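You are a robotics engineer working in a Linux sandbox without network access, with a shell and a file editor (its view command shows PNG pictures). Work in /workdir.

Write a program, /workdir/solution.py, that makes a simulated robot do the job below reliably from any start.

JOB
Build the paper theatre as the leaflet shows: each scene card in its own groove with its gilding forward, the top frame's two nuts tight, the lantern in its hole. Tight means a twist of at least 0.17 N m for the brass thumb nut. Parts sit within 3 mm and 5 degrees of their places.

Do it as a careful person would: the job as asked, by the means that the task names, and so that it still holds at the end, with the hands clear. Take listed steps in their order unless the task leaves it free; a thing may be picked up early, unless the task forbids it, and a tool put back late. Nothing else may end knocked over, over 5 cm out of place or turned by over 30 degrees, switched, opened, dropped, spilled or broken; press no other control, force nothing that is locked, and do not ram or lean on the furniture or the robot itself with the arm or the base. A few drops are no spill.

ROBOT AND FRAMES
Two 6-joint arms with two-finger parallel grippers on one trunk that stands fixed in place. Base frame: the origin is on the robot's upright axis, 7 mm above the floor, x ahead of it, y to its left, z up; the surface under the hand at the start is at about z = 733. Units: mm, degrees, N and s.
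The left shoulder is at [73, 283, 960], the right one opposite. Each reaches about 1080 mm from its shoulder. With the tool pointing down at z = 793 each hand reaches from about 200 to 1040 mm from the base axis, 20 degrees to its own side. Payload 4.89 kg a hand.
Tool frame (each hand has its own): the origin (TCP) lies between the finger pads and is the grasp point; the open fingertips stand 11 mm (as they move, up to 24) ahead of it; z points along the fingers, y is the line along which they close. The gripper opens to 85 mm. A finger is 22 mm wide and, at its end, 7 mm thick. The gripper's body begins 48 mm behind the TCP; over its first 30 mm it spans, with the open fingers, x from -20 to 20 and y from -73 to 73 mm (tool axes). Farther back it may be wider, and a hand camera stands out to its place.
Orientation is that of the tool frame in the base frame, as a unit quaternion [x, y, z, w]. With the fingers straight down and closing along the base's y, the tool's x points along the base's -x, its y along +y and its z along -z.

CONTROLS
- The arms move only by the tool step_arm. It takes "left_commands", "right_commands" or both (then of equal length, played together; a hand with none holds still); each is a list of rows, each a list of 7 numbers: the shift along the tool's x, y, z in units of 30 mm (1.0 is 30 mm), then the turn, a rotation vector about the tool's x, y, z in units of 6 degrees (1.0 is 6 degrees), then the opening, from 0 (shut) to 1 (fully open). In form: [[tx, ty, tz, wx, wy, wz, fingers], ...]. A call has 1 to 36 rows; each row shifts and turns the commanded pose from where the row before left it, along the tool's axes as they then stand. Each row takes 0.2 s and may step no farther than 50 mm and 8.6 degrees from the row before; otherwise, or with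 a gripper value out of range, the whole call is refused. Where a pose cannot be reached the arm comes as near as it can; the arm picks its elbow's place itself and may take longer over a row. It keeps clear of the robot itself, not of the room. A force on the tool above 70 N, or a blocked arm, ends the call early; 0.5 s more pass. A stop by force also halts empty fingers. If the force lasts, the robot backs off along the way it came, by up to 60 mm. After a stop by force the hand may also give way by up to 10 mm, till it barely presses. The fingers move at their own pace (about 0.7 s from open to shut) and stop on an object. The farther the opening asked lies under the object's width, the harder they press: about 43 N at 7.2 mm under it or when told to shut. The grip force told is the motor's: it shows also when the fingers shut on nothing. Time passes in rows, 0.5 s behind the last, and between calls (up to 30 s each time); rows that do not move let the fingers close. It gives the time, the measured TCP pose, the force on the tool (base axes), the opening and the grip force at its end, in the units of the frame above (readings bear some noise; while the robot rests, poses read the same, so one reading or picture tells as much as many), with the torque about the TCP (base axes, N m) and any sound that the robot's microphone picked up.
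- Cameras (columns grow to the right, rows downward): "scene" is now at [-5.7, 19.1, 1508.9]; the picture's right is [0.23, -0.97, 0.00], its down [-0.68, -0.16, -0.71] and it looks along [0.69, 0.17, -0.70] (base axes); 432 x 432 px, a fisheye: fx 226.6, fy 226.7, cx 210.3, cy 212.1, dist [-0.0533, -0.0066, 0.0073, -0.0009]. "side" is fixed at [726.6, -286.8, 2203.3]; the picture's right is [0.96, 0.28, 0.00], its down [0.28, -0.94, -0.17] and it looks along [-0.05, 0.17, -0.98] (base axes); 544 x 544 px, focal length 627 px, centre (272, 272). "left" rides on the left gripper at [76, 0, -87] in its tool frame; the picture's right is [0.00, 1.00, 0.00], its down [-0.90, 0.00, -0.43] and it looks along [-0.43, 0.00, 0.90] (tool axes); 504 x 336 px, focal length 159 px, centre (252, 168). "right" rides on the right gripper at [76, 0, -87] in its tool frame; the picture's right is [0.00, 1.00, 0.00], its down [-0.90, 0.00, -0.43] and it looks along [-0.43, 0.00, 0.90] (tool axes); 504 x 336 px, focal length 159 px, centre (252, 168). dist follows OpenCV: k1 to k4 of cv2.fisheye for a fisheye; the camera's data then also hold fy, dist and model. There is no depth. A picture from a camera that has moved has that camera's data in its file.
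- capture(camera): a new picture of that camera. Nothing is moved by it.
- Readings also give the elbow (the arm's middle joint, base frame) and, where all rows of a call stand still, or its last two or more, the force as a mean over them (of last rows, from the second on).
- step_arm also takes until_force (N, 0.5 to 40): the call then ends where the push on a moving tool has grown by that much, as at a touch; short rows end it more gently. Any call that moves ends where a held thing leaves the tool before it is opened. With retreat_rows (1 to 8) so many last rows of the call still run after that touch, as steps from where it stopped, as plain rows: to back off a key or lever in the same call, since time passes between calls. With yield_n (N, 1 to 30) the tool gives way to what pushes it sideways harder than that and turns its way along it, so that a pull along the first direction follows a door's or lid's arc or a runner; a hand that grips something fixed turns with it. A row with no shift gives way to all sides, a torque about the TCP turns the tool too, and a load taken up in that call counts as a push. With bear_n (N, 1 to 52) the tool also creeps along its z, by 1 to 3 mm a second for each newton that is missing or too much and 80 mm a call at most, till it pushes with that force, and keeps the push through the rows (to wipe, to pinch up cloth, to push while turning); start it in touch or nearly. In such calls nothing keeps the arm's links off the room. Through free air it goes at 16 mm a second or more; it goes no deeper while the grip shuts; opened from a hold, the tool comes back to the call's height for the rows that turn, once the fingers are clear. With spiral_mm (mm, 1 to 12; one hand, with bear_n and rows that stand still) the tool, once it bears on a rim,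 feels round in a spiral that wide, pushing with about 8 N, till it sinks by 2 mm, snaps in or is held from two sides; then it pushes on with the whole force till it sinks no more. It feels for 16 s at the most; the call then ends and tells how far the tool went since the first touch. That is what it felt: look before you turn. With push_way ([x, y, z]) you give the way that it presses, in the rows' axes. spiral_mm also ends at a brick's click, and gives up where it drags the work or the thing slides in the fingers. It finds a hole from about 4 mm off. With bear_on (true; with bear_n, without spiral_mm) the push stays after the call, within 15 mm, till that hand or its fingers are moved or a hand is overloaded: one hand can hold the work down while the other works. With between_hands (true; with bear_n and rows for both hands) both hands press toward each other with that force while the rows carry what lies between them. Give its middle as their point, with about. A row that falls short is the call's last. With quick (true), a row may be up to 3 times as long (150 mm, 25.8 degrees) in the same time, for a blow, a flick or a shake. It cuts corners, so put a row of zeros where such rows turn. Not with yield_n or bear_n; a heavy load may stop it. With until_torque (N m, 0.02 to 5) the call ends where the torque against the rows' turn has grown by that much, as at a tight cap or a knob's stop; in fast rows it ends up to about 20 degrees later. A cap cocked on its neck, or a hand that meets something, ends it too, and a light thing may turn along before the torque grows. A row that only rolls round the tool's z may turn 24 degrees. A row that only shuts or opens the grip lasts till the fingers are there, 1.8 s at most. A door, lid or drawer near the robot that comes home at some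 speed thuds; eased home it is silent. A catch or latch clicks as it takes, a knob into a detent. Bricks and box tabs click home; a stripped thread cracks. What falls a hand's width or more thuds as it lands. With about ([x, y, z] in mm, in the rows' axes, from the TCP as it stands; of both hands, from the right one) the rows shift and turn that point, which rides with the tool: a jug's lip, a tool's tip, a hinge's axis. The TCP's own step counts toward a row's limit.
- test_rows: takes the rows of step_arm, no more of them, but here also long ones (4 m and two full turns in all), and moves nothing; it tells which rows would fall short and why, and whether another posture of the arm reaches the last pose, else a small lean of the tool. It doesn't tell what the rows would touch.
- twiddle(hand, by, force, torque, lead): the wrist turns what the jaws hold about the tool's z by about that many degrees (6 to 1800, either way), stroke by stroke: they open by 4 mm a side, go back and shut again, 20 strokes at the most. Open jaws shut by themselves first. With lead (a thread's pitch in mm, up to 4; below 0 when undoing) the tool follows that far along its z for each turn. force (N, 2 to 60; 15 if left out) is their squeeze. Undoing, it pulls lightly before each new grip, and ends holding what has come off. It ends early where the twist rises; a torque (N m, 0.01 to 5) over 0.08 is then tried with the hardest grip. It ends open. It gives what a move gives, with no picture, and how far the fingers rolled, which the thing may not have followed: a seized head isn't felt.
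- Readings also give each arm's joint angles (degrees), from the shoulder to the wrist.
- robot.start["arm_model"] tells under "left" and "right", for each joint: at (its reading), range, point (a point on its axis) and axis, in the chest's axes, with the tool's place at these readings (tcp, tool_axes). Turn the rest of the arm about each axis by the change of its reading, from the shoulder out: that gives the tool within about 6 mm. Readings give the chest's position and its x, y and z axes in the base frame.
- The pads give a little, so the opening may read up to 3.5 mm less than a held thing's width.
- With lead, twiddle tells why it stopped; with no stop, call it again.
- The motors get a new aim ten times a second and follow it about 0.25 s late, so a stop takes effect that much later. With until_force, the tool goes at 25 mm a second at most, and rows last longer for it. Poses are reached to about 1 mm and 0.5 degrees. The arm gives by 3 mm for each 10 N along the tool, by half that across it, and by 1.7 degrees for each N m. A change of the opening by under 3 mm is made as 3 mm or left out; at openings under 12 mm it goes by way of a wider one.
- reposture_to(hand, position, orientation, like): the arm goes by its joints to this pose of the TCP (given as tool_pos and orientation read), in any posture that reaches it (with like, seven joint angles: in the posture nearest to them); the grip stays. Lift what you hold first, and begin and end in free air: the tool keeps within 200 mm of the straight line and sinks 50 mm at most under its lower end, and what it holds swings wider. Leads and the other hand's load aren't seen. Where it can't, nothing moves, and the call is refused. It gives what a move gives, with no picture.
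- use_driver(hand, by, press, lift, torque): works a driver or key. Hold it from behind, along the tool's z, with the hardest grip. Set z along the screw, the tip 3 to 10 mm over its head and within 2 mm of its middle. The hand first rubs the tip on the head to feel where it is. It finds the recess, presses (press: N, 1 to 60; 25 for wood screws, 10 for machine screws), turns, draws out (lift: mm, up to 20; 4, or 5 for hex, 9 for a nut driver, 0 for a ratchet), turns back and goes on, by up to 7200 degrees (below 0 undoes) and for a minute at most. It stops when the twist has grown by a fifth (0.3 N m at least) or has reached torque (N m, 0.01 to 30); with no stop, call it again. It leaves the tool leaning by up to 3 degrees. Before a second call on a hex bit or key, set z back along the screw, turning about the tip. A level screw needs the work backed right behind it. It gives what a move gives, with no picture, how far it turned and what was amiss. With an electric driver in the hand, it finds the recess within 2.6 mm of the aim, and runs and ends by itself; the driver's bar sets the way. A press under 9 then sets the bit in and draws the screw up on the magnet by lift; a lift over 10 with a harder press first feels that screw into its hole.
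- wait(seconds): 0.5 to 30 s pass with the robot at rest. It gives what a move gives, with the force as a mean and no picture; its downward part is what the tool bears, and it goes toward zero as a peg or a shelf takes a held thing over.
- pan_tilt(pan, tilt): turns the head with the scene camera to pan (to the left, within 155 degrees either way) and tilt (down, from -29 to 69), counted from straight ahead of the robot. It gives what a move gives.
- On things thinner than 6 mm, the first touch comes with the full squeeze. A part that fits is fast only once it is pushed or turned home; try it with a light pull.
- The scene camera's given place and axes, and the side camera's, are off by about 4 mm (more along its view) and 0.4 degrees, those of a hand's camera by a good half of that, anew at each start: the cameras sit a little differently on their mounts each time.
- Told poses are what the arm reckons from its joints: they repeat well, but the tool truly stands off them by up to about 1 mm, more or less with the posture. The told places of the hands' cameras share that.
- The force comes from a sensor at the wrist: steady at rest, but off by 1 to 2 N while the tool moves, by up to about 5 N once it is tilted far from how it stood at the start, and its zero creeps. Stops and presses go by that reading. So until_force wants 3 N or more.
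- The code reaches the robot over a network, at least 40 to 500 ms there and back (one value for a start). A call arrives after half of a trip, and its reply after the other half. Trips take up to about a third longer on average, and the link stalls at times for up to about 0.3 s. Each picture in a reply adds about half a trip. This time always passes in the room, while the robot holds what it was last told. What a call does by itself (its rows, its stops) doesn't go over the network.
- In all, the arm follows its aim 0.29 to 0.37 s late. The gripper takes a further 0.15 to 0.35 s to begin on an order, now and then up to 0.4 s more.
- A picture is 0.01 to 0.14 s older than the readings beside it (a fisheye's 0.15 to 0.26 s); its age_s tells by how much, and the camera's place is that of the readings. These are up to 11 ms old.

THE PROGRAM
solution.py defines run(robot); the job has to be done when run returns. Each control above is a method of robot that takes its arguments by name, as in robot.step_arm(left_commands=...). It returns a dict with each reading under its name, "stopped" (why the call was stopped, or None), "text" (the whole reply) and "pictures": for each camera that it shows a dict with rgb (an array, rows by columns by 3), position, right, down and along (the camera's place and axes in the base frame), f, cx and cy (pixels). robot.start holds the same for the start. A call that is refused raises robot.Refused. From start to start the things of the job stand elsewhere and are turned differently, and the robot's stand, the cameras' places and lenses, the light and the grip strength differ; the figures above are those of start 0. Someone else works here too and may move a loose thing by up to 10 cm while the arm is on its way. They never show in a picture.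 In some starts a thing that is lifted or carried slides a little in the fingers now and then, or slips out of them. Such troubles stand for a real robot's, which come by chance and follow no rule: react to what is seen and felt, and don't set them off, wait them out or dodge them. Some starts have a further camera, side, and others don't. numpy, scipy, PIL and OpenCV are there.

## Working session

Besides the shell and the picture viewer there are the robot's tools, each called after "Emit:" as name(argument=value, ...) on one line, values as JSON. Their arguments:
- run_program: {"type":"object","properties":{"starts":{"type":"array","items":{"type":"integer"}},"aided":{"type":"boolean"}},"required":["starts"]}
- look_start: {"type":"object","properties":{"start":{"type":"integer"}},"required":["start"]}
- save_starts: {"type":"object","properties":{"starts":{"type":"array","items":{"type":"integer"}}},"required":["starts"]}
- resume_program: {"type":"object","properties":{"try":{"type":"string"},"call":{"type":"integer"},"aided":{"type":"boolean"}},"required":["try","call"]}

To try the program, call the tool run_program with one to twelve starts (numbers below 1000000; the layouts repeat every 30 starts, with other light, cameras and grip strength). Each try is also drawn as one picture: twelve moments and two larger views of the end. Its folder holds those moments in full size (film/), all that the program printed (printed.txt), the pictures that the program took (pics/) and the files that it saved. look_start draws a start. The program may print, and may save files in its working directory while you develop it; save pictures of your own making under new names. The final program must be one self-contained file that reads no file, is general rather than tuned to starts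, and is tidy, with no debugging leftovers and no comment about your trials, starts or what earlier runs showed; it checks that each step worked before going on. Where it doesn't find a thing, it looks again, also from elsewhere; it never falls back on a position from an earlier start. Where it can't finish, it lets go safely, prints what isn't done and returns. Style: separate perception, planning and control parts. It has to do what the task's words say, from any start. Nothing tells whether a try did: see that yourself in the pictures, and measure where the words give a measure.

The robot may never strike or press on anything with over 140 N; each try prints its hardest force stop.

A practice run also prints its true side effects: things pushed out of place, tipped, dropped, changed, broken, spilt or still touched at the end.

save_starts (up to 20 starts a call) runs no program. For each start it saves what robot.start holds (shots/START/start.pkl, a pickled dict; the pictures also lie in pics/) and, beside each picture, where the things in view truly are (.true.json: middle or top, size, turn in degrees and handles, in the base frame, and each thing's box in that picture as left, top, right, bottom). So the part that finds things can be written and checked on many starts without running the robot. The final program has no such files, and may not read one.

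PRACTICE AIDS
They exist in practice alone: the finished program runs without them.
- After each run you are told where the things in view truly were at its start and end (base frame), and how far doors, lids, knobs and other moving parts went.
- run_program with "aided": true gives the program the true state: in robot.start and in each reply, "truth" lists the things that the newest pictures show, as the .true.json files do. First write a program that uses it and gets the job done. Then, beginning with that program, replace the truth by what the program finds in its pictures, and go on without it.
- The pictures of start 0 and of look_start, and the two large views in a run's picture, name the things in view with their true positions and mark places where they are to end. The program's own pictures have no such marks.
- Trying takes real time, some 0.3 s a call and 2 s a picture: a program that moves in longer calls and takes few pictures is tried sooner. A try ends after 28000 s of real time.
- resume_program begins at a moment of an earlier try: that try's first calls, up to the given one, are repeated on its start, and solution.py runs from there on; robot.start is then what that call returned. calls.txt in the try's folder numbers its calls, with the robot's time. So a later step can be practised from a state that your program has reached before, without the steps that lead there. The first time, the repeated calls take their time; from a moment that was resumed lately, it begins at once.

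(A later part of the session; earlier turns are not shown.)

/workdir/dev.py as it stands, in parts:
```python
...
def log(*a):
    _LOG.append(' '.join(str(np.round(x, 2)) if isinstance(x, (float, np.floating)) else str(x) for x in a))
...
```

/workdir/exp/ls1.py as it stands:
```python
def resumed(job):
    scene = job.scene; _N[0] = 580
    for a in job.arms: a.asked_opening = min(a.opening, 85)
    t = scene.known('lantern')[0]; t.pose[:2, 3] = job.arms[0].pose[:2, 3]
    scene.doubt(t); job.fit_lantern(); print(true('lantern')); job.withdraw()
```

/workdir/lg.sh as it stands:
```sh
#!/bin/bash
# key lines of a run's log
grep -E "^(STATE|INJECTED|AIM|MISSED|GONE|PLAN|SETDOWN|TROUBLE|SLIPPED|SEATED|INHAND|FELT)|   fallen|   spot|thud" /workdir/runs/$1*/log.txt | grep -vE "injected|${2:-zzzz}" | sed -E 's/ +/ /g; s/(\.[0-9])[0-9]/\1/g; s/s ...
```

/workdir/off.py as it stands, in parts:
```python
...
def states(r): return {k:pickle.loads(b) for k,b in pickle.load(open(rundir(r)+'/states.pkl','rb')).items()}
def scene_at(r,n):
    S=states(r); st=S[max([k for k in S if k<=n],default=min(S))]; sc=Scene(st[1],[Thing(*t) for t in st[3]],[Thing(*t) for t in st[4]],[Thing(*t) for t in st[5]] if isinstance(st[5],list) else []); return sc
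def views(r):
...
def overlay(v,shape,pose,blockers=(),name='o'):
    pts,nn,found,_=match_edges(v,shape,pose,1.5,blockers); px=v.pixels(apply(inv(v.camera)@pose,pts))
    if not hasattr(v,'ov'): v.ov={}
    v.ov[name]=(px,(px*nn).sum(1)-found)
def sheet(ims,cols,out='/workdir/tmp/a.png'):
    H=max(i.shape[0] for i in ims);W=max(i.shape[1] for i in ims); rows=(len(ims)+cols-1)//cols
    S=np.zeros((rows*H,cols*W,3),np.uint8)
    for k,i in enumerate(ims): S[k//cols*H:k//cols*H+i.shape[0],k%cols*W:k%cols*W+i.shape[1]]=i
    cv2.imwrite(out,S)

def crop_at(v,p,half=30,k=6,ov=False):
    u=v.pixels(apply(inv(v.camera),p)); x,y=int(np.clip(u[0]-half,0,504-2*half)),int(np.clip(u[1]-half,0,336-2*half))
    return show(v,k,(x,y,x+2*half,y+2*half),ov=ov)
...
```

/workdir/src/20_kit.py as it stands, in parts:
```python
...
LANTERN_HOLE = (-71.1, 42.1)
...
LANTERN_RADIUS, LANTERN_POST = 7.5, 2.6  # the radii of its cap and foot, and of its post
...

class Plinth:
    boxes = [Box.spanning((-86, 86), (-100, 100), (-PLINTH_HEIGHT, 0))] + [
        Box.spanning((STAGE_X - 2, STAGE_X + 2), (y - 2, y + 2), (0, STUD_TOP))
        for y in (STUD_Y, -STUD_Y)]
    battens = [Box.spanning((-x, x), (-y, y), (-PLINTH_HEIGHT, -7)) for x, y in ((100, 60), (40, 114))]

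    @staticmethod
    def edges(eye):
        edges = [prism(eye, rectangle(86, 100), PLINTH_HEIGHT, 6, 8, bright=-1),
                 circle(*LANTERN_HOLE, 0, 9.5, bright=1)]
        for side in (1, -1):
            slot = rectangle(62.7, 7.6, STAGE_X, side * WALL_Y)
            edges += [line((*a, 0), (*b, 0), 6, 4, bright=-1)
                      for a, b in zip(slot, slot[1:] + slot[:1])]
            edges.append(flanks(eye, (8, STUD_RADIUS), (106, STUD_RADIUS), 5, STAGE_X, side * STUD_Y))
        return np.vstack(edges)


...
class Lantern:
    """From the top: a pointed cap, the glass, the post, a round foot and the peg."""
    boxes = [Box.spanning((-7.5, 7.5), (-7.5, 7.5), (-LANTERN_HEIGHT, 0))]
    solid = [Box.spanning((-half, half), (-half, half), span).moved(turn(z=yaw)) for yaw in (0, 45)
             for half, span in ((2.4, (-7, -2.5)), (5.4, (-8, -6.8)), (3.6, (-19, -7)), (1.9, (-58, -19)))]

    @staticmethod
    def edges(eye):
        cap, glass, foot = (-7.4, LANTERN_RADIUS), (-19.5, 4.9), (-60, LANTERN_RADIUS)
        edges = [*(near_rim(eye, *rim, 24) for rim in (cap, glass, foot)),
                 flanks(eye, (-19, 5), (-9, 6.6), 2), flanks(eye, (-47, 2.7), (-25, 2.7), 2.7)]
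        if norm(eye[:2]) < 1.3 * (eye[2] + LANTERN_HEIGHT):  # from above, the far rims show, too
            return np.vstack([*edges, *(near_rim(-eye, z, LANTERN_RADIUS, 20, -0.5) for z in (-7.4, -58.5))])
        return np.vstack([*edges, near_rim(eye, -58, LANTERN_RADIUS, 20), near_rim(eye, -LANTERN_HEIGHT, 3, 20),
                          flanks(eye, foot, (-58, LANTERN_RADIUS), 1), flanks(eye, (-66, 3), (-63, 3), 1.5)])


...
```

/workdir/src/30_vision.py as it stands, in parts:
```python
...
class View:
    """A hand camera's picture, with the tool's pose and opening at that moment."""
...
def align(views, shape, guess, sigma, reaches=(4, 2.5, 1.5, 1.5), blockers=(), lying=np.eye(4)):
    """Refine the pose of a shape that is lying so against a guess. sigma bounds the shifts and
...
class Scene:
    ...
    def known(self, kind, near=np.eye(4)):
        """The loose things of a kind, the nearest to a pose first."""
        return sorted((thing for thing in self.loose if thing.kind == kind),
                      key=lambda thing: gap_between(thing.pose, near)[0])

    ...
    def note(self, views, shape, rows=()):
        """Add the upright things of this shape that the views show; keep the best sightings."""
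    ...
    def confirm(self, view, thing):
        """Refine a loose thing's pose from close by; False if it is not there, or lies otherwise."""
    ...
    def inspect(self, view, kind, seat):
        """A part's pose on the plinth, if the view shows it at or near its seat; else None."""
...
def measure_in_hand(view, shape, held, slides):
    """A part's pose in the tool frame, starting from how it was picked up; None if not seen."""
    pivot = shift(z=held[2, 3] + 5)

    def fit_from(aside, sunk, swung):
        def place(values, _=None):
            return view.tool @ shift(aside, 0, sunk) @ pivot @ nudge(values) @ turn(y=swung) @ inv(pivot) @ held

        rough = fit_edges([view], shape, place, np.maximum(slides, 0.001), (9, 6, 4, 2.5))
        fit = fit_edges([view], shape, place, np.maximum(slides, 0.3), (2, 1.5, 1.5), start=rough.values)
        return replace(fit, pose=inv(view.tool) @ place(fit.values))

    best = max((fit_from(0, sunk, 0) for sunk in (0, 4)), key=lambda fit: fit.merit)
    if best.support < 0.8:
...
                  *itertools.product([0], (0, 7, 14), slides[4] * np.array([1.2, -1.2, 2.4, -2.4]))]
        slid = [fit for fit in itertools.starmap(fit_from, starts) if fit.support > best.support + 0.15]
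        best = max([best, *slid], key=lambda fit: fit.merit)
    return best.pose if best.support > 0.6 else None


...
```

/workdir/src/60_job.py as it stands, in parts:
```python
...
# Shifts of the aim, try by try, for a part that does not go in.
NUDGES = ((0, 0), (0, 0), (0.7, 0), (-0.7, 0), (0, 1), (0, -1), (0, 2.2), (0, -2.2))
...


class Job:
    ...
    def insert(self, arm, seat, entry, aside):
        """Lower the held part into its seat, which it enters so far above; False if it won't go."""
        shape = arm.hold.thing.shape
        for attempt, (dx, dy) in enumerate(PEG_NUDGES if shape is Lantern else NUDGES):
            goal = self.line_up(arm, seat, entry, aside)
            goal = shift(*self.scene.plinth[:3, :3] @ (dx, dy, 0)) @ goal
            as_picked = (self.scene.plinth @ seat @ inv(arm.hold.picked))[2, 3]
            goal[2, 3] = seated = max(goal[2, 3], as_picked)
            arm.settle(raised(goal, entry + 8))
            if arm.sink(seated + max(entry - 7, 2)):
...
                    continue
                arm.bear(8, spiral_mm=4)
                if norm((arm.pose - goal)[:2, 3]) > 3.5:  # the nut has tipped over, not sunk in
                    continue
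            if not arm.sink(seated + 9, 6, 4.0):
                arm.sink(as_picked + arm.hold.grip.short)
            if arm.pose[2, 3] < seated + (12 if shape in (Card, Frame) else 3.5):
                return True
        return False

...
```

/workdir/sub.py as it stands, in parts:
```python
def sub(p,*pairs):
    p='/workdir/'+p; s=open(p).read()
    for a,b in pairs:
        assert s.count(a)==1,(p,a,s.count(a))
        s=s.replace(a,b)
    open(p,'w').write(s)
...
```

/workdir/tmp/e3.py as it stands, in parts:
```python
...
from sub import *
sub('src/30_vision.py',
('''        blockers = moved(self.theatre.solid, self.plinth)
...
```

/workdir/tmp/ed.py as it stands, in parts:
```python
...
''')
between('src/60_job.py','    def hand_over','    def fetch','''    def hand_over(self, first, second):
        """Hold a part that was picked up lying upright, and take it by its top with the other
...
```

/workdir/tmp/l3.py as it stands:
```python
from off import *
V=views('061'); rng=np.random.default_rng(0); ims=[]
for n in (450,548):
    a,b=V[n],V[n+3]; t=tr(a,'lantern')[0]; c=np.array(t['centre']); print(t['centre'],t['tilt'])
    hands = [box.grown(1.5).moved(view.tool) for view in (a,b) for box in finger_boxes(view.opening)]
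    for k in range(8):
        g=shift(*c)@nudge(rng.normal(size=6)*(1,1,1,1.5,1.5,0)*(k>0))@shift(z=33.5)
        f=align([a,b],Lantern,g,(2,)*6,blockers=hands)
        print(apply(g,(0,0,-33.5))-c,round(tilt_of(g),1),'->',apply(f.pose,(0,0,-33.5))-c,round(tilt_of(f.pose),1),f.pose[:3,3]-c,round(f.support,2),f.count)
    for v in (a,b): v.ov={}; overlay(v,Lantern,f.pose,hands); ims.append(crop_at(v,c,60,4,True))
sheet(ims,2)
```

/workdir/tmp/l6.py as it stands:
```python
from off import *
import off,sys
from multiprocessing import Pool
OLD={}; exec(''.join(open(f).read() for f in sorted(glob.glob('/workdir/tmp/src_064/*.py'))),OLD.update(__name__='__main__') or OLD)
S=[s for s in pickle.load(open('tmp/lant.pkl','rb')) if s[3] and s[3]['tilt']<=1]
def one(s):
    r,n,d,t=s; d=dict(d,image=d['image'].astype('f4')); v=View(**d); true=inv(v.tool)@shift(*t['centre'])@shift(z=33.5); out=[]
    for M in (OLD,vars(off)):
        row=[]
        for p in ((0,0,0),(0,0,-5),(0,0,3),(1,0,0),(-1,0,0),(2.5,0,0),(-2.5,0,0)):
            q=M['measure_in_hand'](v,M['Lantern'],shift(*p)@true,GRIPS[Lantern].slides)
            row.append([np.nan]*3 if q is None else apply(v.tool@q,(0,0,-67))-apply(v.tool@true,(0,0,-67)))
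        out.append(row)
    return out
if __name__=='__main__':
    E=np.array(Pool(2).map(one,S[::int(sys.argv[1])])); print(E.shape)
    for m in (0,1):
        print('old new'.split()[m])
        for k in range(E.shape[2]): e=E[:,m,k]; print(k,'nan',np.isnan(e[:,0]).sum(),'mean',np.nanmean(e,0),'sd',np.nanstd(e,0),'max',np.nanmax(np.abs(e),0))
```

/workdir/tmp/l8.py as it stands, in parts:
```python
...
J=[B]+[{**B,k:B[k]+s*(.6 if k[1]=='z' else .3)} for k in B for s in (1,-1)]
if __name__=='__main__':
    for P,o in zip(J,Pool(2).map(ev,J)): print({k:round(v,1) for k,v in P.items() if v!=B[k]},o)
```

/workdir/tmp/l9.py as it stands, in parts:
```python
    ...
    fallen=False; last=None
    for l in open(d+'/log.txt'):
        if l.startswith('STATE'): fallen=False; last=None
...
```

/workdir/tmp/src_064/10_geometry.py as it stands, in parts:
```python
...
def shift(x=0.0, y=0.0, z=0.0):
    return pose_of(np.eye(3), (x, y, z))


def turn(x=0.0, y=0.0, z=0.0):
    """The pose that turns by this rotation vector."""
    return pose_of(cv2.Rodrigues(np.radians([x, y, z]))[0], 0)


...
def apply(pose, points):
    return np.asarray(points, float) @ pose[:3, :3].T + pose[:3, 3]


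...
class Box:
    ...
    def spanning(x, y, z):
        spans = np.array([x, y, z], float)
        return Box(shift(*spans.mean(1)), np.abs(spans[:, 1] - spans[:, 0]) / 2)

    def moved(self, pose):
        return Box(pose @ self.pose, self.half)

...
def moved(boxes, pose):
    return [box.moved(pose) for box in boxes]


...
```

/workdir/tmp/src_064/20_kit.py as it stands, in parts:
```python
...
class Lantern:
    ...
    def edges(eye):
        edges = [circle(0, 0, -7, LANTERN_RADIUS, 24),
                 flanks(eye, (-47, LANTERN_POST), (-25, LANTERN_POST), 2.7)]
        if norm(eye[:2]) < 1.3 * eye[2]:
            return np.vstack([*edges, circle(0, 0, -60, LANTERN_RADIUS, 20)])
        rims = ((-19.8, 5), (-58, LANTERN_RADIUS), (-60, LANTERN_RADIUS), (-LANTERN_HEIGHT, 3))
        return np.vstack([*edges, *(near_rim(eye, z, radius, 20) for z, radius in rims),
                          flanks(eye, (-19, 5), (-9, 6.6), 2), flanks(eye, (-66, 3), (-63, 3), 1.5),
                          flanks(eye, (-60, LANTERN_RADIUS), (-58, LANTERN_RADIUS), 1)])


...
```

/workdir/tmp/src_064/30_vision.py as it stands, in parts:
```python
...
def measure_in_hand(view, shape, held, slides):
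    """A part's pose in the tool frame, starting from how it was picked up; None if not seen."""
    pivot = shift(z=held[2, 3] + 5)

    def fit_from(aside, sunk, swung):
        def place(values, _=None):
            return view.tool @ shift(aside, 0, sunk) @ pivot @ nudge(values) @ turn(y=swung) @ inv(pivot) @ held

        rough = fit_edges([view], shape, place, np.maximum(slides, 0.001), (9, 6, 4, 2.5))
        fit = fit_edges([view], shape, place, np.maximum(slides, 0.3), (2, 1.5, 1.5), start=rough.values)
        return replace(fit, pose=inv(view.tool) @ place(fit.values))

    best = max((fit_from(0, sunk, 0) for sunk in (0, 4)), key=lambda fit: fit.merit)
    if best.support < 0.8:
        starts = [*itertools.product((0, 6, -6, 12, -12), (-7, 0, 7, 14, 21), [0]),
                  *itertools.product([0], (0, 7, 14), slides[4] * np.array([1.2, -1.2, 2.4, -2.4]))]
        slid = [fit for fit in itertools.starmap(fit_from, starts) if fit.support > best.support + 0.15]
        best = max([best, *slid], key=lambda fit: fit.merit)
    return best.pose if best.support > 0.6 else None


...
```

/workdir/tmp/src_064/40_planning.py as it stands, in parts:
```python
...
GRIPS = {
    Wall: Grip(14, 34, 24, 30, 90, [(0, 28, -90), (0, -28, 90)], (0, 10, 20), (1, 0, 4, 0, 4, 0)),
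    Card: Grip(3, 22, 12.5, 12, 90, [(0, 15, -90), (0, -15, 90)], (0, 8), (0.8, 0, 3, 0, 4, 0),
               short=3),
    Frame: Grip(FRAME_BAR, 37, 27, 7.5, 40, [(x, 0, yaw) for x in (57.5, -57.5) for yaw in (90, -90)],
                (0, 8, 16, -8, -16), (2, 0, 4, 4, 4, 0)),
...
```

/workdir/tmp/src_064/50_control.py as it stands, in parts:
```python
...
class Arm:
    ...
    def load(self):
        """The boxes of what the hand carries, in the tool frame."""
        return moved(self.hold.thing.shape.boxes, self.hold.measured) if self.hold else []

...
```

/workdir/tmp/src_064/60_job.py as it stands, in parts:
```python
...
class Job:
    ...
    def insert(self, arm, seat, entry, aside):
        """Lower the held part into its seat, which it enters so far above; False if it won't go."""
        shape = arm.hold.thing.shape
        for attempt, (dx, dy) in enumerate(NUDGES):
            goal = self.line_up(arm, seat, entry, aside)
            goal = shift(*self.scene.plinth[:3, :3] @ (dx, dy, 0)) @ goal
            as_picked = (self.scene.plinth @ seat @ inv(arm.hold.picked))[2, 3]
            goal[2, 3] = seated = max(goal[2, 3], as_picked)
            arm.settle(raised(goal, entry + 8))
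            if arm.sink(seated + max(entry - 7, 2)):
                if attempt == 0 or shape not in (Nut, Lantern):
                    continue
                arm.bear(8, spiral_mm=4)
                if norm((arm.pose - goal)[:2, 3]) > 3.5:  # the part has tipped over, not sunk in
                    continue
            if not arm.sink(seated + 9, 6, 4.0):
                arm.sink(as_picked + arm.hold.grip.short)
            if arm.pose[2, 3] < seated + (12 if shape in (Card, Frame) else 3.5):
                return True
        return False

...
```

```bash
cd /workdir && cat > tmp/e.py <<'E'
from sub import *
sub('src/30_vision.py',("""        starts = [*itertools.product((0, 6, -6, 12, -12), (-7, 0, 7, 14, 21), [0]),
""","""        asides = [0] if shape in (Nut, Lantern) else [0, 6, -6, 12, -12]  # small parts are gripped midway
        starts = [*itertools.product(asides, (-7, 0, 7, 14, 21), [0]),
"""))
sub('src/60_job.py',("""(0, 2.2), (0, -2.2))
""","""(0, 2.2), (0, -2.2))
PEG_NUDGES = ((0, 0), (0, 0), (1.6, 0), (-1.6, 0), (0, 1.5), (0, -1.5), (3, 0), (-3, 0))
"""),("enumerate(NUDGES)","enumerate(PEG_NUDGES if shape is Lantern else NUDGES)"),
("if attempt == 0 or shape not in (Nut, Lantern):","if attempt == 0 or shape is not Nut:"),
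("# the part has tipped over, not sunk in","# the nut has tipped over, not sunk in"))
E
PYTHONPATH=. python3 tmp/e.py; ./py tmp/l6.py 2 | tail -7; sed -i 's/580/467/' exp/ls1.py; python3 mkres.py 064_start66 458 exp/ls1.py
```

```text
0 nan 0 mean [-0.05 -0.1   0.41] sd [0.74 0.58 1.15] max [3.59 1.46 4.6 ]
1 nan 0 mean [-0.21 -0.09  0.64] sd [0.54 0.56 0.9 ] max [2.24 1.45 2.79]
2 nan 0 mean [-0.02 -0.1   0.37] sd [0.74 0.58 1.18] max [3.72 1.46 4.67]
3 nan 0 mean [-0.7  -0.15  1.49] sd [0.86 0.61 1.23] max [2.59 1.54 3.88]
4 nan 0 mean [ 0.51 -0.02 -0.61] sd [0.56 0.62 0.92] max [2.   1.47 2.63]
5 nan 1 mean [-0.74 -0.11  1.61] sd [2.61 0.94 3.33] max [5.04 3.77 5.88]
6 nan 0 mean [ 1.58  0.05 -2.31] sd [0.54 0.82 1.02] max [3.73 2.07 4.32]
/workdir/runs/064_start66 ('fit_lantern',)
```

Emit:
resume_program(try="064_start66", call=467, aided=true)

```text
start 66: the program ran to its end; ended at 1501 s after 48 calls; force stops 0; side effects: none; picture: runs/065_start66/film.png
truly, at the start (base frame, mm): grooved wall middle [607.0, 175.0, 801.0], turned -175.0 degrees; grooved wall middle [608.0, -297.0, 801.0], turned -175.0 degrees; sky scene card middle [559.0, -301.0, 796.0], turned -85.0 degrees; hill scene card middle [519.0, 167.0, 796.0], turned -85.0 degrees; town scene card middle [440.0, 160.0, 796.0], turned -85.0 degrees; forest scene card middle [520.0, -305.0, 796.0], turned -85.0 degrees; fence scene card middle [558.0, 170.0, 796.0], turned -85.0 degrees; curtain scene card middle [482.0, -308.0, 796.0], turned -85.0 degrees; arch scene card middle [478.0, 163.0, 796.0], turned -85.0 degrees; top frame middle [722.0, -293.0, 752.0], turned -76.0 degrees; toy street lantern middle [561.0, -422.0, 787.0], turned -85.0 degrees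; brass thumb nut middle [625.0, 350.0, 755.0], turned -24.0 degrees; brass thumb nut middle [756.0, -9.0, 755.0], turned -42.0 degrees; theatre plinth middle [590.0, -63.0, 812.0], turned -85.0 degrees
truly, at the end (base frame, mm): grooved wall middle [600.0, 8.0, 806.0], turned -85.0 degrees; grooved wall middle [612.0, -130.0, 806.0], turned 95.0 degrees; sky scene card middle [653.0, -58.0, 809.0], turned -85.0 degrees; hill scene card middle [637.0, -57.0, 809.0], turned -85.0 degrees; town scene card middle [621.0, -59.0, 809.0], turned -85.0 degrees; forest scene card middle [605.0, -60.0, 809.0], turned -85.0 degrees; fence scene card middle [589.0, -62.0, 809.0], turned -85.0 degrees; curtain scene card middle [574.0, -63.0, 809.0], turned -85.0 degrees; arch scene card middle [558.0, -65.0, 809.0], turned -85.0 degrees; top frame middle [606.0, -61.0, 858.0], turned -85.0 degrees; toy street lantern middle [515.0, -27.0, 792.0], turned 75.0 degrees; brass thumb nut middle [598.0, 27.0, 870.0], turned -62.0 degrees; brass thumb nut middle [613.0, -149.0, 870.0], turned -26.0 degrees
[([515.0, -27.0, 792.0], 75.0, 0)]
```

```bash
cd /workdir && ls runs | tail -1; ./lg.sh 065 '^PLAN|spot' | cut -c1-110| head -20
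```

```text
065_start66
STATE 467 ('fit_lantern',)
 fallen Lantern [470, 472, 474] [ 528.1 -358.7 770.1] tilt 82 120; [ 528.1 -358.7 770.2] tilt 82 114; [ 528.1 
AIM lantern fallen [-1.6 1.1 -1.5] 83 82 toy street lantern
INHAND Lantern 484 [ 0.1 -1.0 0.2] TRUE lantern off [ 0.5 -0.4 -1.0] tilt 0 est [-1.0 -0.0 3.0]
AIM lantern [ 0.3 0.2 -0.2 ] 1 0 toy street lantern
INHAND Lantern 499 [-0.4 -0.6 -0. ] TRUE lantern off [ 0.3 -0.0 -0.5] tilt 1 est [-0.2 0.2 0.0]
INHAND Lantern 501 [-0.5 -0.8 -0. ] TRUE lantern off [ 0.4 -0.0 0.4] tilt 0 est [-0.4 0.3 0.0]
SEATED lantern [-0.2 0.4 0.4 -0. -0.0 0. ]
```

```bash
cd /workdir && cat > tmp/l10.py <<'E'
from off import *
import off
from multiprocessing import Pool
OLD={}; exec(''.join(open(f).read() for f in sorted(glob.glob('/workdir/tmp/src_064/*.py'))),OLD.update(__name__='__main__') or OLD)
NEW=(Lantern.edges,Lantern.solid); OL=(OLD['Lantern'].edges,OLD['Lantern'].solid)
_a=align; LAST=[]
def a2(*a,**k):
    f=_a(*a,**k); LAST.append(f); return f
off.align=a2
def one(d):
    r=os.path.basename(d); V=views(r); S=states(r); n0=min(S); nl=max(S); L=open(d+'/log.txt').read(); out=r
    if S[nl][0][0]!='fit_lantern': return r
    for e,s in (OL,NEW):
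        Lantern.edges,Lantern.solid=staticmethod(e),s
        sc=scene_at(r,n0); ref=sc.known('lantern')[0]; sc.loose.remove(ref); vs=[v for v in V.values() if v.side=='right' and v.n<n0][1:5]
        m=S[n0][6][0]
        for v in vs: v.mount=m[0]
        sc.note(vs,Lantern); t=sc.known('lantern'); out+=f' | spot {t[0].merit:4.0f} {norm((t[0].pose-ref.pose)[:3,3]):.1f}' if t else ' | NONE'
        sc=scene_at(r,nl); t=sc.known('lantern')[0]; p=t.pose; ok=sc.confirm(V[min(n for n in V if n>nl)],t); out+=f' conf {ok:d} {LAST[-1].support:.2f} {(t.pose-p)[:3,3].round(1)}'
        seat=shift(*LANTERN_HOLE,60); q=sc.inspect(V[max(V)],'lantern',seat); out+=f' insp {LAST[-1].support:.2f} {None if q is None else (q-seat)[:3,3].round(1)}'
    return re.sub(' +',' ',out)
if __name__=='__main__':
    for o in Pool(2).map(one,sorted(glob.glob('/workdir/runs/053*')+glob.glob('/workdir/runs/064*'))): print(o)
E
./py tmp/l10.py
```

```text
053_start53 | spot 152 0.1 conf 1 0.96 [-0.3 -0.4 -0. ] insp 0.95 [-0.2 0.1 0.2] | spot 215 0.4 conf 1 0.78 [-0.2 -0. 0.1] insp 0.87 [-0.3 0.1 0.3]
053_start54 | spot 178 0.4 conf 1 0.98 [ 0.1 -0.3 0. ] insp 0.95 [0.3 0.3 0.4] | spot 242 0.4 conf 1 0.81 [ 0.2 -0.3 0.1] insp 0.77 [0.3 0.3 0.6]
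053_start55 | spot 175 0.3 conf 1 0.94 [-0.3 0.1 -0. ] insp 1.00 [ 0.9 -0.3 0.6] | spot 254 0.4 conf 1 0.81 [0. 0.1 0. ] insp 0.70 [ 0.9 -0.3 0.8]
053_start56 | spot 159 0.2 conf 1 0.90 [-0.1 -0.2 -0. ] insp 1.00 [ 0.2 -0.4 0.3] | spot 224 0.5 conf 1 0.87 [ 0.1 -0.3 -0. ] insp 0.79 [ 0.1 -0.2 0.4]
053_start57 | spot 152 0.7 conf 1 0.98 [ 0.1 -0. 0.1] insp 1.00 [0.4 0.2 0.5] | spot 207 0.7 conf 1 0.96 [-0.1 -0.1 0.1] insp 0.74 [0.3 0.2 0.6]
053_start58 | spot 154 0.3 conf 1 0.90 [ 0.5 0.1 -0. ] insp 0.84 [0.1 0.2 0.4] | spot 204 0.5 conf 1 0.80 [ 0.4 0.2 -0. ] insp 0.71 [0. 0.1 0.5]
053_start59 | spot 173 0.1 conf 1 0.85 [ 0.2 -0. 0.1] insp 0.84 [-0. 0.3 0.3] | spot 223 0.5 conf 1 0.83 [0.2 0.1 0.1] insp 0.78 [-0.1 0.3 0.4]
053_start60 | spot 181 0.3 conf 1 0.92 [-0. -0.5 -0. ] insp 0.86 [ 0.2 -0.2 0.3] | spot 244 0.6 conf 1 0.87 [ 0. -0.5 0. ] insp 0.78 [ 0.2 -0.2 0.4]
053_start61 | spot 124 0.6 conf 1 0.85 [ 0.4 0.6 -0.1] insp 0.84 [ 0.2 -0.4 0.3] | spot 170 0.6 conf 1 0.76 [ 0.3 0.7 -0. ] insp 0.61 [ 0.1 -0.1 0.4]
053_start62 | spot 150 0.5 conf 1 0.81 [0.4 0.2 0.1] insp 0.74 [ 0.1 -0.5 0.2] | spot 179 0.6 conf 1 0.78 [0.4 0.4 0.1] insp 0.62 [ 0. -0.8 0.3]
053_start63 | spot 170 0.0 conf 1 0.94 [0.1 0. 0. ] insp 0.89 [0.4 0.3 0.5] | spot 241 0.3 conf 1 0.88 [ 0. -0.4 0. ] insp 0.71 [0.4 0.3 0.6]
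053_start64 | spot 170 0.2 conf 1 0.96 [-0.1 0.1 -0. ] insp 0.89 [ 0.6 -0.5 0.4] | spot 219 0.4 conf 1 0.81 [-0.1 0.1 0. ] insp 0.68 [ 0.5 -0.5 0.6]
064_start65 | spot 177 0.1 conf 1 0.90 [-0.2 -0. 0. ] insp 1.00 [0.8 0.3 0.6] | spot 245 0.4 conf 1 0.83 [-0.1 -0.2 0.1] insp 0.76 [0.8 0.3 0.7]
064_start66 | spot 178 0.7 conf 1 0.98 [-0.4 -0.5 0.1] insp 0.00 None | spot 225 0.6 conf 1 0.92 [-0.3 -0.7 0.2] insp 0.00 None
064_start67 | spot 144 0.6 conf 1 0.98 [-0. 0.2 0. ] insp 0.95 [-0.1 0.1 0.2] | spot 215 0.8 conf 1 0.82 [-0.1 0.4 0.1] insp 0.89 [-0.2 0.1 0.3]
064_start68 | spot 168 0.2 conf 1 0.96 [-0.5 -0.2 -0.1] insp 0.89 [ 0.8 -0.2 0.5] | spot 226 0.4 conf 1 0.80 [-0.5 -0.1 0. ] insp 0.63 [ 0.8 -0.2 0.7]
064_start69 | spot 144 0.2 conf 1 1.00 [ 0.5 -0.3 0. ] insp 0.89 [0.3 0.2 0.4] | spot 217 0.5 conf 1 0.85 [ 0.5 -0.1 0.1] insp 0.81 [0.2 0.5 0.5]
064_start70 | spot 166 0.6 conf 1 0.96 [ 0.2 0. -0. ] insp 0.90 [ 0.5 -0.1 0.5] | spot 231 0.7 conf 1 0.84 [0.2 0. 0. ] insp 0.67 [ 0.4 -0.3 0.6]
064_start71 | spot 147 0.3 conf 1 0.94 [-0.1 0.4 -0. ] insp 0.95 [-0.1 -0.3 0.2] | spot 193 0.5 conf 1 0.82 [0. 0.5 0. ] insp 0.83 [-0.3 -0.4 0.3]
064_start72 | spot 173 0.2 conf 1 0.98 [-0. -0.5 -0. ] insp 0.90 [ 0.8 -0. 0.6] | spot 248 0.4 conf 1 0.84 [-0.1 -0.3 0.1] insp 0.72 [ 0.8 -0.1 0.8]
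064_start73 | spot 153 0.2 conf 1 1.00 [ 0.1 -0.1 -0. ] insp 0.84 [-0.3 -0.4 0.1] | spot 187 0.4 conf 1 0.79 [ 0.1 -0.2 0.1] insp 0.80 [-0.4 -0.5 0.2]
064_start74 | spot 184 0.0 conf 1 0.88 [ 0.3 -0.1 0. ] insp 1.00 [ 0.5 -0. 0.5] | spot 254 0.4 conf 1 0.88 [ 0.5 -0.2 0. ] insp 0.78 [ 0.6 -0.1 0.6]
064_start75 | spot 169 0.0 conf 1 0.92 [ 0.6 -0.2 0.1] insp 0.89 [-0.2 -0. 0.1] | spot 240 0.4 conf 1 0.86 [ 0.7 -0.2 0.1] insp 0.82 [-0.2 -0. 0.3]
064_start76 | spot 153 0.4 conf 1 0.94 [ 0.3 -0.4 -0. ] insp 0.84 [ 0.4 -0.7 0.3] | spot 207 0.6 conf 1 0.85 [ 0.3 -0.3 -0. ] insp 0.66 [ 0.3 -0.4 0.3]
```

```bash
cd /workdir && cat > tmp/l11.py <<'E'
from off import *
import off
_a=align; LAST=[]
def a2(*a,**k):
    f=_a(*a,**k); LAST.append((f,a,k)); return f
off.align=a2; ims=[]
for r in ('053_start61','053_start62','064_start68','064_start73'):
    V=views(r); S=states(r); nl=max(S); sc=scene_at(r,nl); t=sc.known('lantern')[0]
    v=V[min(n for n in V if n>nl)]; sc.confirm(v,t); f,a,k=LAST[-1]; v.ov={}; overlay(v,Lantern,f.pose,k['blockers']); ims.append(crop_at(v,apply(f.pose,(0,0,-30)),22,8,True))
    v=V[max(V)]; sc.inspect(v,'lantern',shift(*LANTERN_HOLE,60)); f,a,k=LAST[-1]; v.ov={}; overlay(v,Lantern,f.pose,a[5]); ims.append(crop_at(v,apply(f.pose,(0,0,-30)),15,12,True)); print(f.count,f.support)
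sheet(ims,4)
E
./py tmp/l11.py
```

```text
23 0.6052631578947368
24 0.6153846153846154
29 0.6304347826086957
28 0.8
```

View /workdir/tmp/a.png

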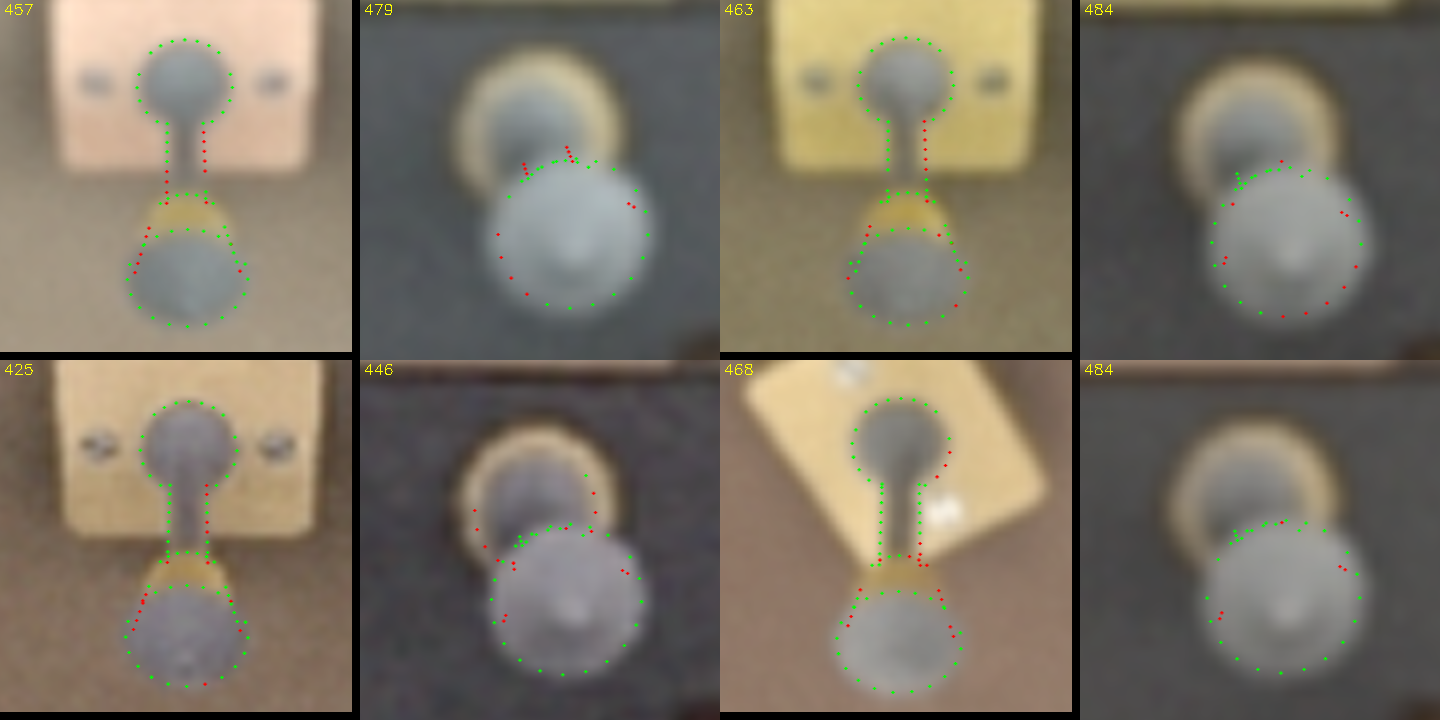

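```bash
cd /workdir && cat > tmp/e.py <<'E'
from sub import *
sub('src/20_kit.py',("""    solid = [Box.spanning((-half, half), (-half, half), span).moved(turn(z=yaw)) for yaw in (0, 45)
             for half, span in ((2.4, (-7, -2.5)), (5.4, (-8, -6.8)), (3.6, (-19, -7)), (1.9, (-58, -19)))]
""","""    solid = [Box.spanning((-2.4, 2.4), (-2.4, 2.4), (-7, -2.5)), *disc(7.8, (-8.2, -7.2)),
             *disc(5.1, (-19.5, -7)), Box.spanning((-2, 2), (-2, 2), (-58, -19))]
"""),("""class Plinth:""","""def disc(radius, span):
    \"\"\"Boxes that together fill an upright cylinder, as an octagon.\"\"\"
    box = Box.spanning((-0.92 * radius, 0.92 * radius), (-0.38 * radius, 0.38 * radius), span)
    return [box.moved(turn(z=yaw)) for yaw in range(0, 180, 45)]


class Plinth:"""),("(-47, 2.7), (-25, 2.7), 2.7)","(-47, LANTERN_POST), (-25, LANTERN_POST), 2.7)"))
E
PYTHONPATH=. python3 tmp/e.py; ./py tmp/l10.py | sed -E 's/\[[^]]*\]//g; s/\| spot[^|]*\|//; s/ +/ /g' | tr '\n' ';'; echo; ./py tmp/l6.py 2 | tail -7;  ./py tmp/l3.py | cut -d'>' -f2
```

```text
053_start53 spot 219 0.3 conf 1 0.90 insp 0.97 ;053_start54 spot 243 0.4 conf 1 0.90 insp 0.88 ;053_start55 spot 240 0.4 conf 1 0.89 insp 0.81 ;053_start56 spot 229 0.5 conf 1 0.91 insp 0.91 ;053_start57 spot 213 0.7 conf 1 0.94 insp 0.85 ;053_start58 spot 217 0.5 conf 1 0.87 insp 0.79 ;053_start59 spot 231 0.5 conf 1 0.90 insp 0.89 ;053_start60 spot 246 0.6 conf 1 0.91 insp 0.88 ;053_start61 spot 192 0.7 conf 1 0.77 insp 0.79 ;053_start62 spot 189 0.6 conf 1 0.83 insp 0.71 ;053_start63 spot 241 0.3 conf 1 0.88 insp 0.81 ;053_start64 spot 231 0.4 conf 1 0.88 insp 0.80 ;064_start65 spot 249 0.4 conf 1 0.87 insp 0.85 ;064_start66 spot 229 0.7 conf 1 0.95 insp 0.00 None;064_start67 spot 209 0.9 conf 1 0.91 insp 0.97 ;064_start68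 spot 230 0.4 conf 1 0.90 insp 0.75 ;064_start69 spot 218 0.5 conf 1 0.93 insp 0.90 ;064_start70 spot 240 0.8 conf 1 0.94 insp 0.75 ;064_start71 spot 202 0.5 conf 1 0.84 insp 0.90 ;064_start72 spot 245 0.4 conf 1 0.90 insp 0.74 ;064_start73 spot 206 0.4 conf 1 0.87 insp 0.90 ;064_start74 spot 248 0.4 conf 1 0.93 insp 0.90 ;064_start75 spot 240 0.5 conf 1 0.90 insp 0.91 ;064_start76 spot 219 0.7 conf 1 0.90 insp 0.79 ;
0 nan 1 mean [-0.13 -0.08  0.53] sd [0.52 0.56 0.89] max [2.13 1.44 2.72]
1 nan 0 mean [-0.22 -0.09  0.66] sd [0.53 0.55 0.9 ] max [2.15 1.44 2.74]
2 nan 0 mean [ 0.12 -0.11  0.18] sd [1.28 0.58 1.51] max [7.23 1.44 6.7 ]
3 nan 0 mean [-0.67 -0.13  1.46] sd [1.13 0.59 1.46] max [5.42 1.5  5.8 ]
4 nan 0 mean [ 0.51 -0.02 -0.6 ] sd [0.56 0.61 0.9 ] max [2.03 1.47 2.54]
5 nan 3 mean [-1.12 -0.04  2.22] sd [2.26 0.91 2.77] max [5.82 3.73 6.06]
6 nan 0 mean [ 1.59  0.06 -2.29] sd [0.54 0.82 1.01] max [3.67 2.06 4.29]
[489.0, -1.0, 982.0] 0
 [-0.19 -1.02  0.39] 0.8 [ 0.14 -0.69 33.88] 0.67 48
 [-0.29 -1.17  0.29] 1.6 [ 0.11 -0.32 33.78] 0.7 50
 [-0.57 -1.15  0.23] 0.9 [-0.61 -0.6  33.72] 0.66 48
 [-0.02 -0.48  0.55] 0.7 [-0.04 -0.89 34.05] 0.72 54
 [-0.31 -1.15  0.34] 1.5 [ 0.06 -0.36 33.83] 0.74 53
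 [ 0.05 -0.56  0.56] 0.6 [ 0.2  -0.86 34.06] 0.67 50
 [-0.11 -0.4   0.6 ] 0.8 [-0.33 -0.84 34.1 ] 0.7 53
 [-0.12 -1.33  0.36] 1.7 [ 0.6  -0.66 33.85] 0.71 50
[490.0, 0.0, 983.0] 1
 [ 0.5  -0.87  0.05] 0.7 [ 0.88 -0.76 33.55] 0.72 54
 [ 0.21 -0.78  0.09] 0.2 [ 0.2  -0.66 33.59] 0.71 54
 [ 0.44 -1.01  0.01] 0.9 [ 0.88 -0.74 33.51] 0.73 54
 [ 0.23 -0.43 -0.31] 3.6 [ 0.86  1.57 33.13] 0.59 43
 [ 0.3  -1.    0.02] 0.9 [ 0.58 -0.55 33.52] 0.76 56
 [ 0.24 -0.93  0.  ] 0.9 [ 0.46 -0.44 33.5 ] 0.75 56
 [ 0.34 -0.74  0.1 ] 0.2 [ 0.42 -0.78 33.6 ] 0.71 54
 [ 0.27 -1.01 -0.03] 1.1 [ 0.6  -0.49 33.46] 0.76 57
```

```bash
cd /workdir && cat > tmp/l12.py <<'E'
from off import *
from multiprocessing import Pool
S=[s for s in pickle.load(open('tmp/lant.pkl','rb')) if s[3] and s[3]['tilt']<=1]
def one(s):
    r,n,d,t=s; v=View(**dict(d,image=d['image'].astype('f4'))); v.n=n; true=inv(v.tool)@shift(*t['centre'])@shift(z=33.5); out=[]; sups=[]
    for p in ((0,0,0),(0,0,-5),(0,0,3),(1,0,0)):
        q=measure_in_hand(v,Lantern,shift(*p)@true,GRIPS[Lantern].slides)
        e=None if q is None else apply(v.tool@q,(0,0,-67))-apply(v.tool@true,(0,0,-67))
        sup=align([v],Lantern,v.tool@(true if q is None else q),[.01]*6,(1.5,)).support; sups.append(sup)
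        if e is None or norm(e)>4:
            v.ov={}; overlay(v,Lantern,v.tool@(true if q is None else q)); out.append((f'{r} {n} {p} {e} {sup:.2f} cap x {apply(true,(0,0,-7))}',crop_at(v,apply(v.tool,(0,0,22)),40,6,True)[:,150:-150]))
    return out,sups[0]
if __name__=='__main__':
    R=Pool(2).map(one,S); O=sum([r[0] for r in R],[]); print(len(S),np.percentile([r[1] for r in R],[0,5,25,50]))
    for o in O: print(o[0])
    sheet([o[1] for o in O][:8],8)
E
./py tmp/l12.py
```

```text
98 [0.52 0.75 0.83 0.89]
027_start11 480 (0, 0, 0) None 0.52 cap x [-1.64 -0.79 13.68]
027_start11 480 (0, 0, 3) [ 3.81 -1.08 -4.83] 0.62 cap x [-1.64 -0.79 13.68]
027_start17 452 (1, 0, 0) [-1.49 -0.68  4.09] 0.93 cap x [-0.71  0.45 15.01]
028_start21 452 (1, 0, 0) [ 5.42 -0.52 -5.8 ] 0.78 cap x [-1.18  0.54 13.11]
033_start34 482 (1, 0, 0) [-0.75 -0.76  3.95] 0.76 cap x [-0.68  0.97 15.05]
052_start42 439 (0, 0, 3) [ 7.23 -0.85 -6.7 ] 0.73 cap x [-0.78  0.82 13.96]
052_start42 441 (1, 0, 0) [-1.3  -0.62  3.77] 0.87 cap x [-0.81  0.63 13.72]
062_start36 539 (1, 0, 0) [-1.27 -0.56  4.27] 0.89 cap x [ 0.63  0.37 14.71]
063_start36 492 (1, 0, 0) [-1.44 -0.1   4.16] 0.91 cap x [-0.03  0.17 14.7 ]
```

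View /workdir/tmp/a.png

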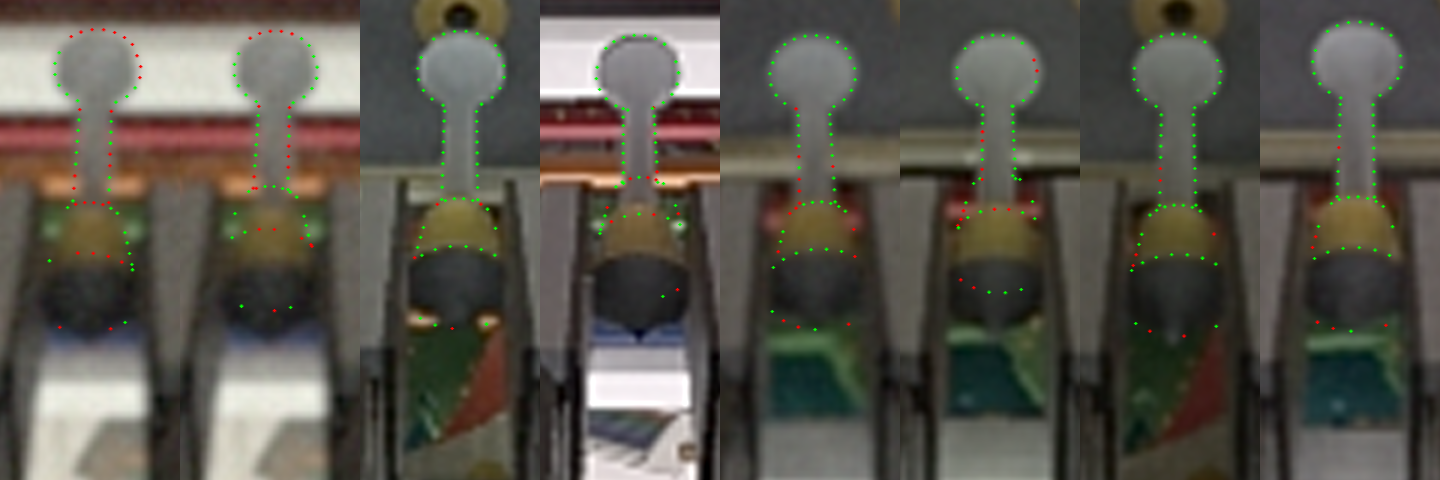

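```bash
cd /workdir && cat src/00_about.py src/10_geometry.py && ./build.sh final && awk 'length>110{print FILENAME":"FNR": "length}' src/*.py | tr '\n' ' '; awk 'length>100' solution.py | wc -l; python3 - <<'E'
import ast,re,collections
s=open('/workdir/solution.py').read(); t=ast.parse(s)
c=collections.Counter(re.findall(r'[A-Za-z_]\w*',s))
names=set()
for n in ast.walk(t):
    if isinstance(n,(ast.FunctionDef,ast.ClassDef)): names.add(n.name)
    if isinstance(n,ast.Name) and isinstance(n.ctx,ast.Store): names.add(n.id)
    if isinstance(n,ast.alias): names.add(n.asname or n.name)
    if isinstance(n,ast.arg): names.add(n.arg)
print('once:',[n for n in names if c[n]<2])
for f in ast.walk(t):
    if isinstance(f,ast.FunctionDef):
        st={n.id for n in ast.walk(f) if isinstance(n,ast.Name) and isinstance(n.ctx,ast.Store)}|{a.arg for a in f.args.args}
        ld={n.id for n in ast.walk(f) if isinstance(n,ast.Name) and isinstance(n.ctx,ast.Load)}
        u=st-ld-{'_','self','cls'}
        if u: print(f.name,f.lineno,u)
E
```

```text
"""Builds the paper theatre in the leaflet's order: the two grooved walls, the seven scene cards
from the back to the front, the top frame, its two thumb nuts and the lantern.

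The hand cameras find every part, and measure it again in the hand, by fitting its edges to the
pictures. Parts go in under a light force and are checked in their seats by sight or by touch.
"""
import itertools
import re
from contextlib import suppress
from dataclasses import dataclass, field, replace
from functools import cache

import cv2
import numpy as np
from numpy.linalg import inv, norm
from scipy.optimize import differential_evolution, linear_sum_assignment
from scipy.spatial.transform import Rotation

# ======================================================================================
# Geometry. Poses are 4 x 4 matrices; lengths are in mm, angles in degrees.
# ======================================================================================


def unit(v):
    v = np.asarray(v, float)
    return v / np.maximum(norm(v, axis=-1, keepdims=True), 1e-9)


def pose_of(rotation, position):
    pose = np.eye(4)
    pose[:3, :3], pose[:3, 3] = rotation, position
    return pose


def shift(x=0.0, y=0.0, z=0.0):
    return pose_of(np.eye(3), (x, y, z))


def turn(x=0.0, y=0.0, z=0.0):
    """The pose that turns by this rotation vector."""
    return pose_of(cv2.Rodrigues(np.radians([x, y, z]))[0], 0)


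def nudge(six):
    """The pose for a shift (first three numbers) and a rotation vector (last three)."""
    return shift(*six[:3]) @ turn(*six[3:])


def six_of(pose):
    return np.r_[pose[:3, 3], Rotation.from_matrix(pose[:3, :3]).as_rotvec(degrees=True)]


def apply(pose, points):
    return np.asarray(points, float) @ pose[:3, :3].T + pose[:3, 3]


def yaw_of(pose):
    return np.degrees(np.arctan2(pose[1, 0], pose[0, 0]))


def tilt_of(pose):
    return np.degrees(np.arccos(np.clip(abs(pose[2, 2]), 0, 1)))


def level(pose):
    return shift(*pose[:3, 3]) @ turn(z=yaw_of(pose))


def raised(pose, by):
    return shift(z=by) @ pose


def gap_between(a, b):
    """Distance and angle between two poses."""
    six = six_of(inv(a) @ b)
    return norm(six[:3]), norm(six[3:])


def pointing_down(yaw=0.0, lean=0.0):
    """Tool axes with the fingers down. At yaw 0 the camera is on the -x side; lean swings
    the fingers away from the camera's side."""
    return turn(z=yaw) @ turn(y=180.0 - lean)


@dataclass
class Box:
    pose: np.ndarray
    half: np.ndarray

    @staticmethod
    def spanning(x, y, z):
        spans = np.array([x, y, z], float)
        return Box(shift(*spans.mean(1)), np.abs(spans[:, 1] - spans[:, 0]) / 2)

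    def moved(self, pose):
        return Box(pose @ self.pose, self.half)

    def grown(self, by):
        return Box(self.pose, self.half + by)

    def distance(self, points):
        """Signed distance of points from the surface."""
        out = np.abs(apply(inv(self.pose), points)) - self.half
        return norm(np.maximum(out, 0), axis=-1) + np.minimum(out.max(-1), 0)

    def hides(self, eye, points):
        """Which points lie behind the box as seen from the eye."""
        back = inv(self.pose)
        start = apply(back, eye)
        way = apply(back, points) - start
        way = np.where(np.abs(way) < 1e-9, 1e-9, way)
        a, b = (-self.half - start) / way, (self.half - start) / way
        enter, leave = np.minimum(a, b).max(-1), np.maximum(a, b).min(-1)
        return (enter < leave) & (leave > 0) & (enter < 1)

    def surface(self, spacing=8.0):
        axes = [np.linspace(-h, h, int(2 * h / spacing) + 2) for h in self.half]
        grid = np.stack(np.meshgrid(*axes), -1).reshape(-1, 3)
        return apply(self.pose, grid[(np.abs(grid) >= self.half - 1e-6).any(1)])


def slab(low, high):
    return Box.spanning((-2000, 2000), (-2000, 2000), (low, high))


def moved(boxes, pose):
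    return [box.moved(pose) for box in boxes]


class Trouble(Exception):
    """A step did not work out."""


class FellShort(Trouble):
    """A hand did not get where it should."""


class Slipped(Trouble):
    """What the hand carried has left it."""


src/20_kit.py:192: 113 src/20_kit.py:195: 112 src/30_vision.py:616: 112 src/40_planning.py:100: 111 src/40_planning.py:161: 113 src/40_planning.py:198: 112 src/40_planning.py:257: 112 src/60_job.py:383: 120 66
once: ['CARD_THICKNESS']
shifting_lantern 1245 {'lantern'}
edges 346 {'eye'}
edges 387 {'eye'}
```

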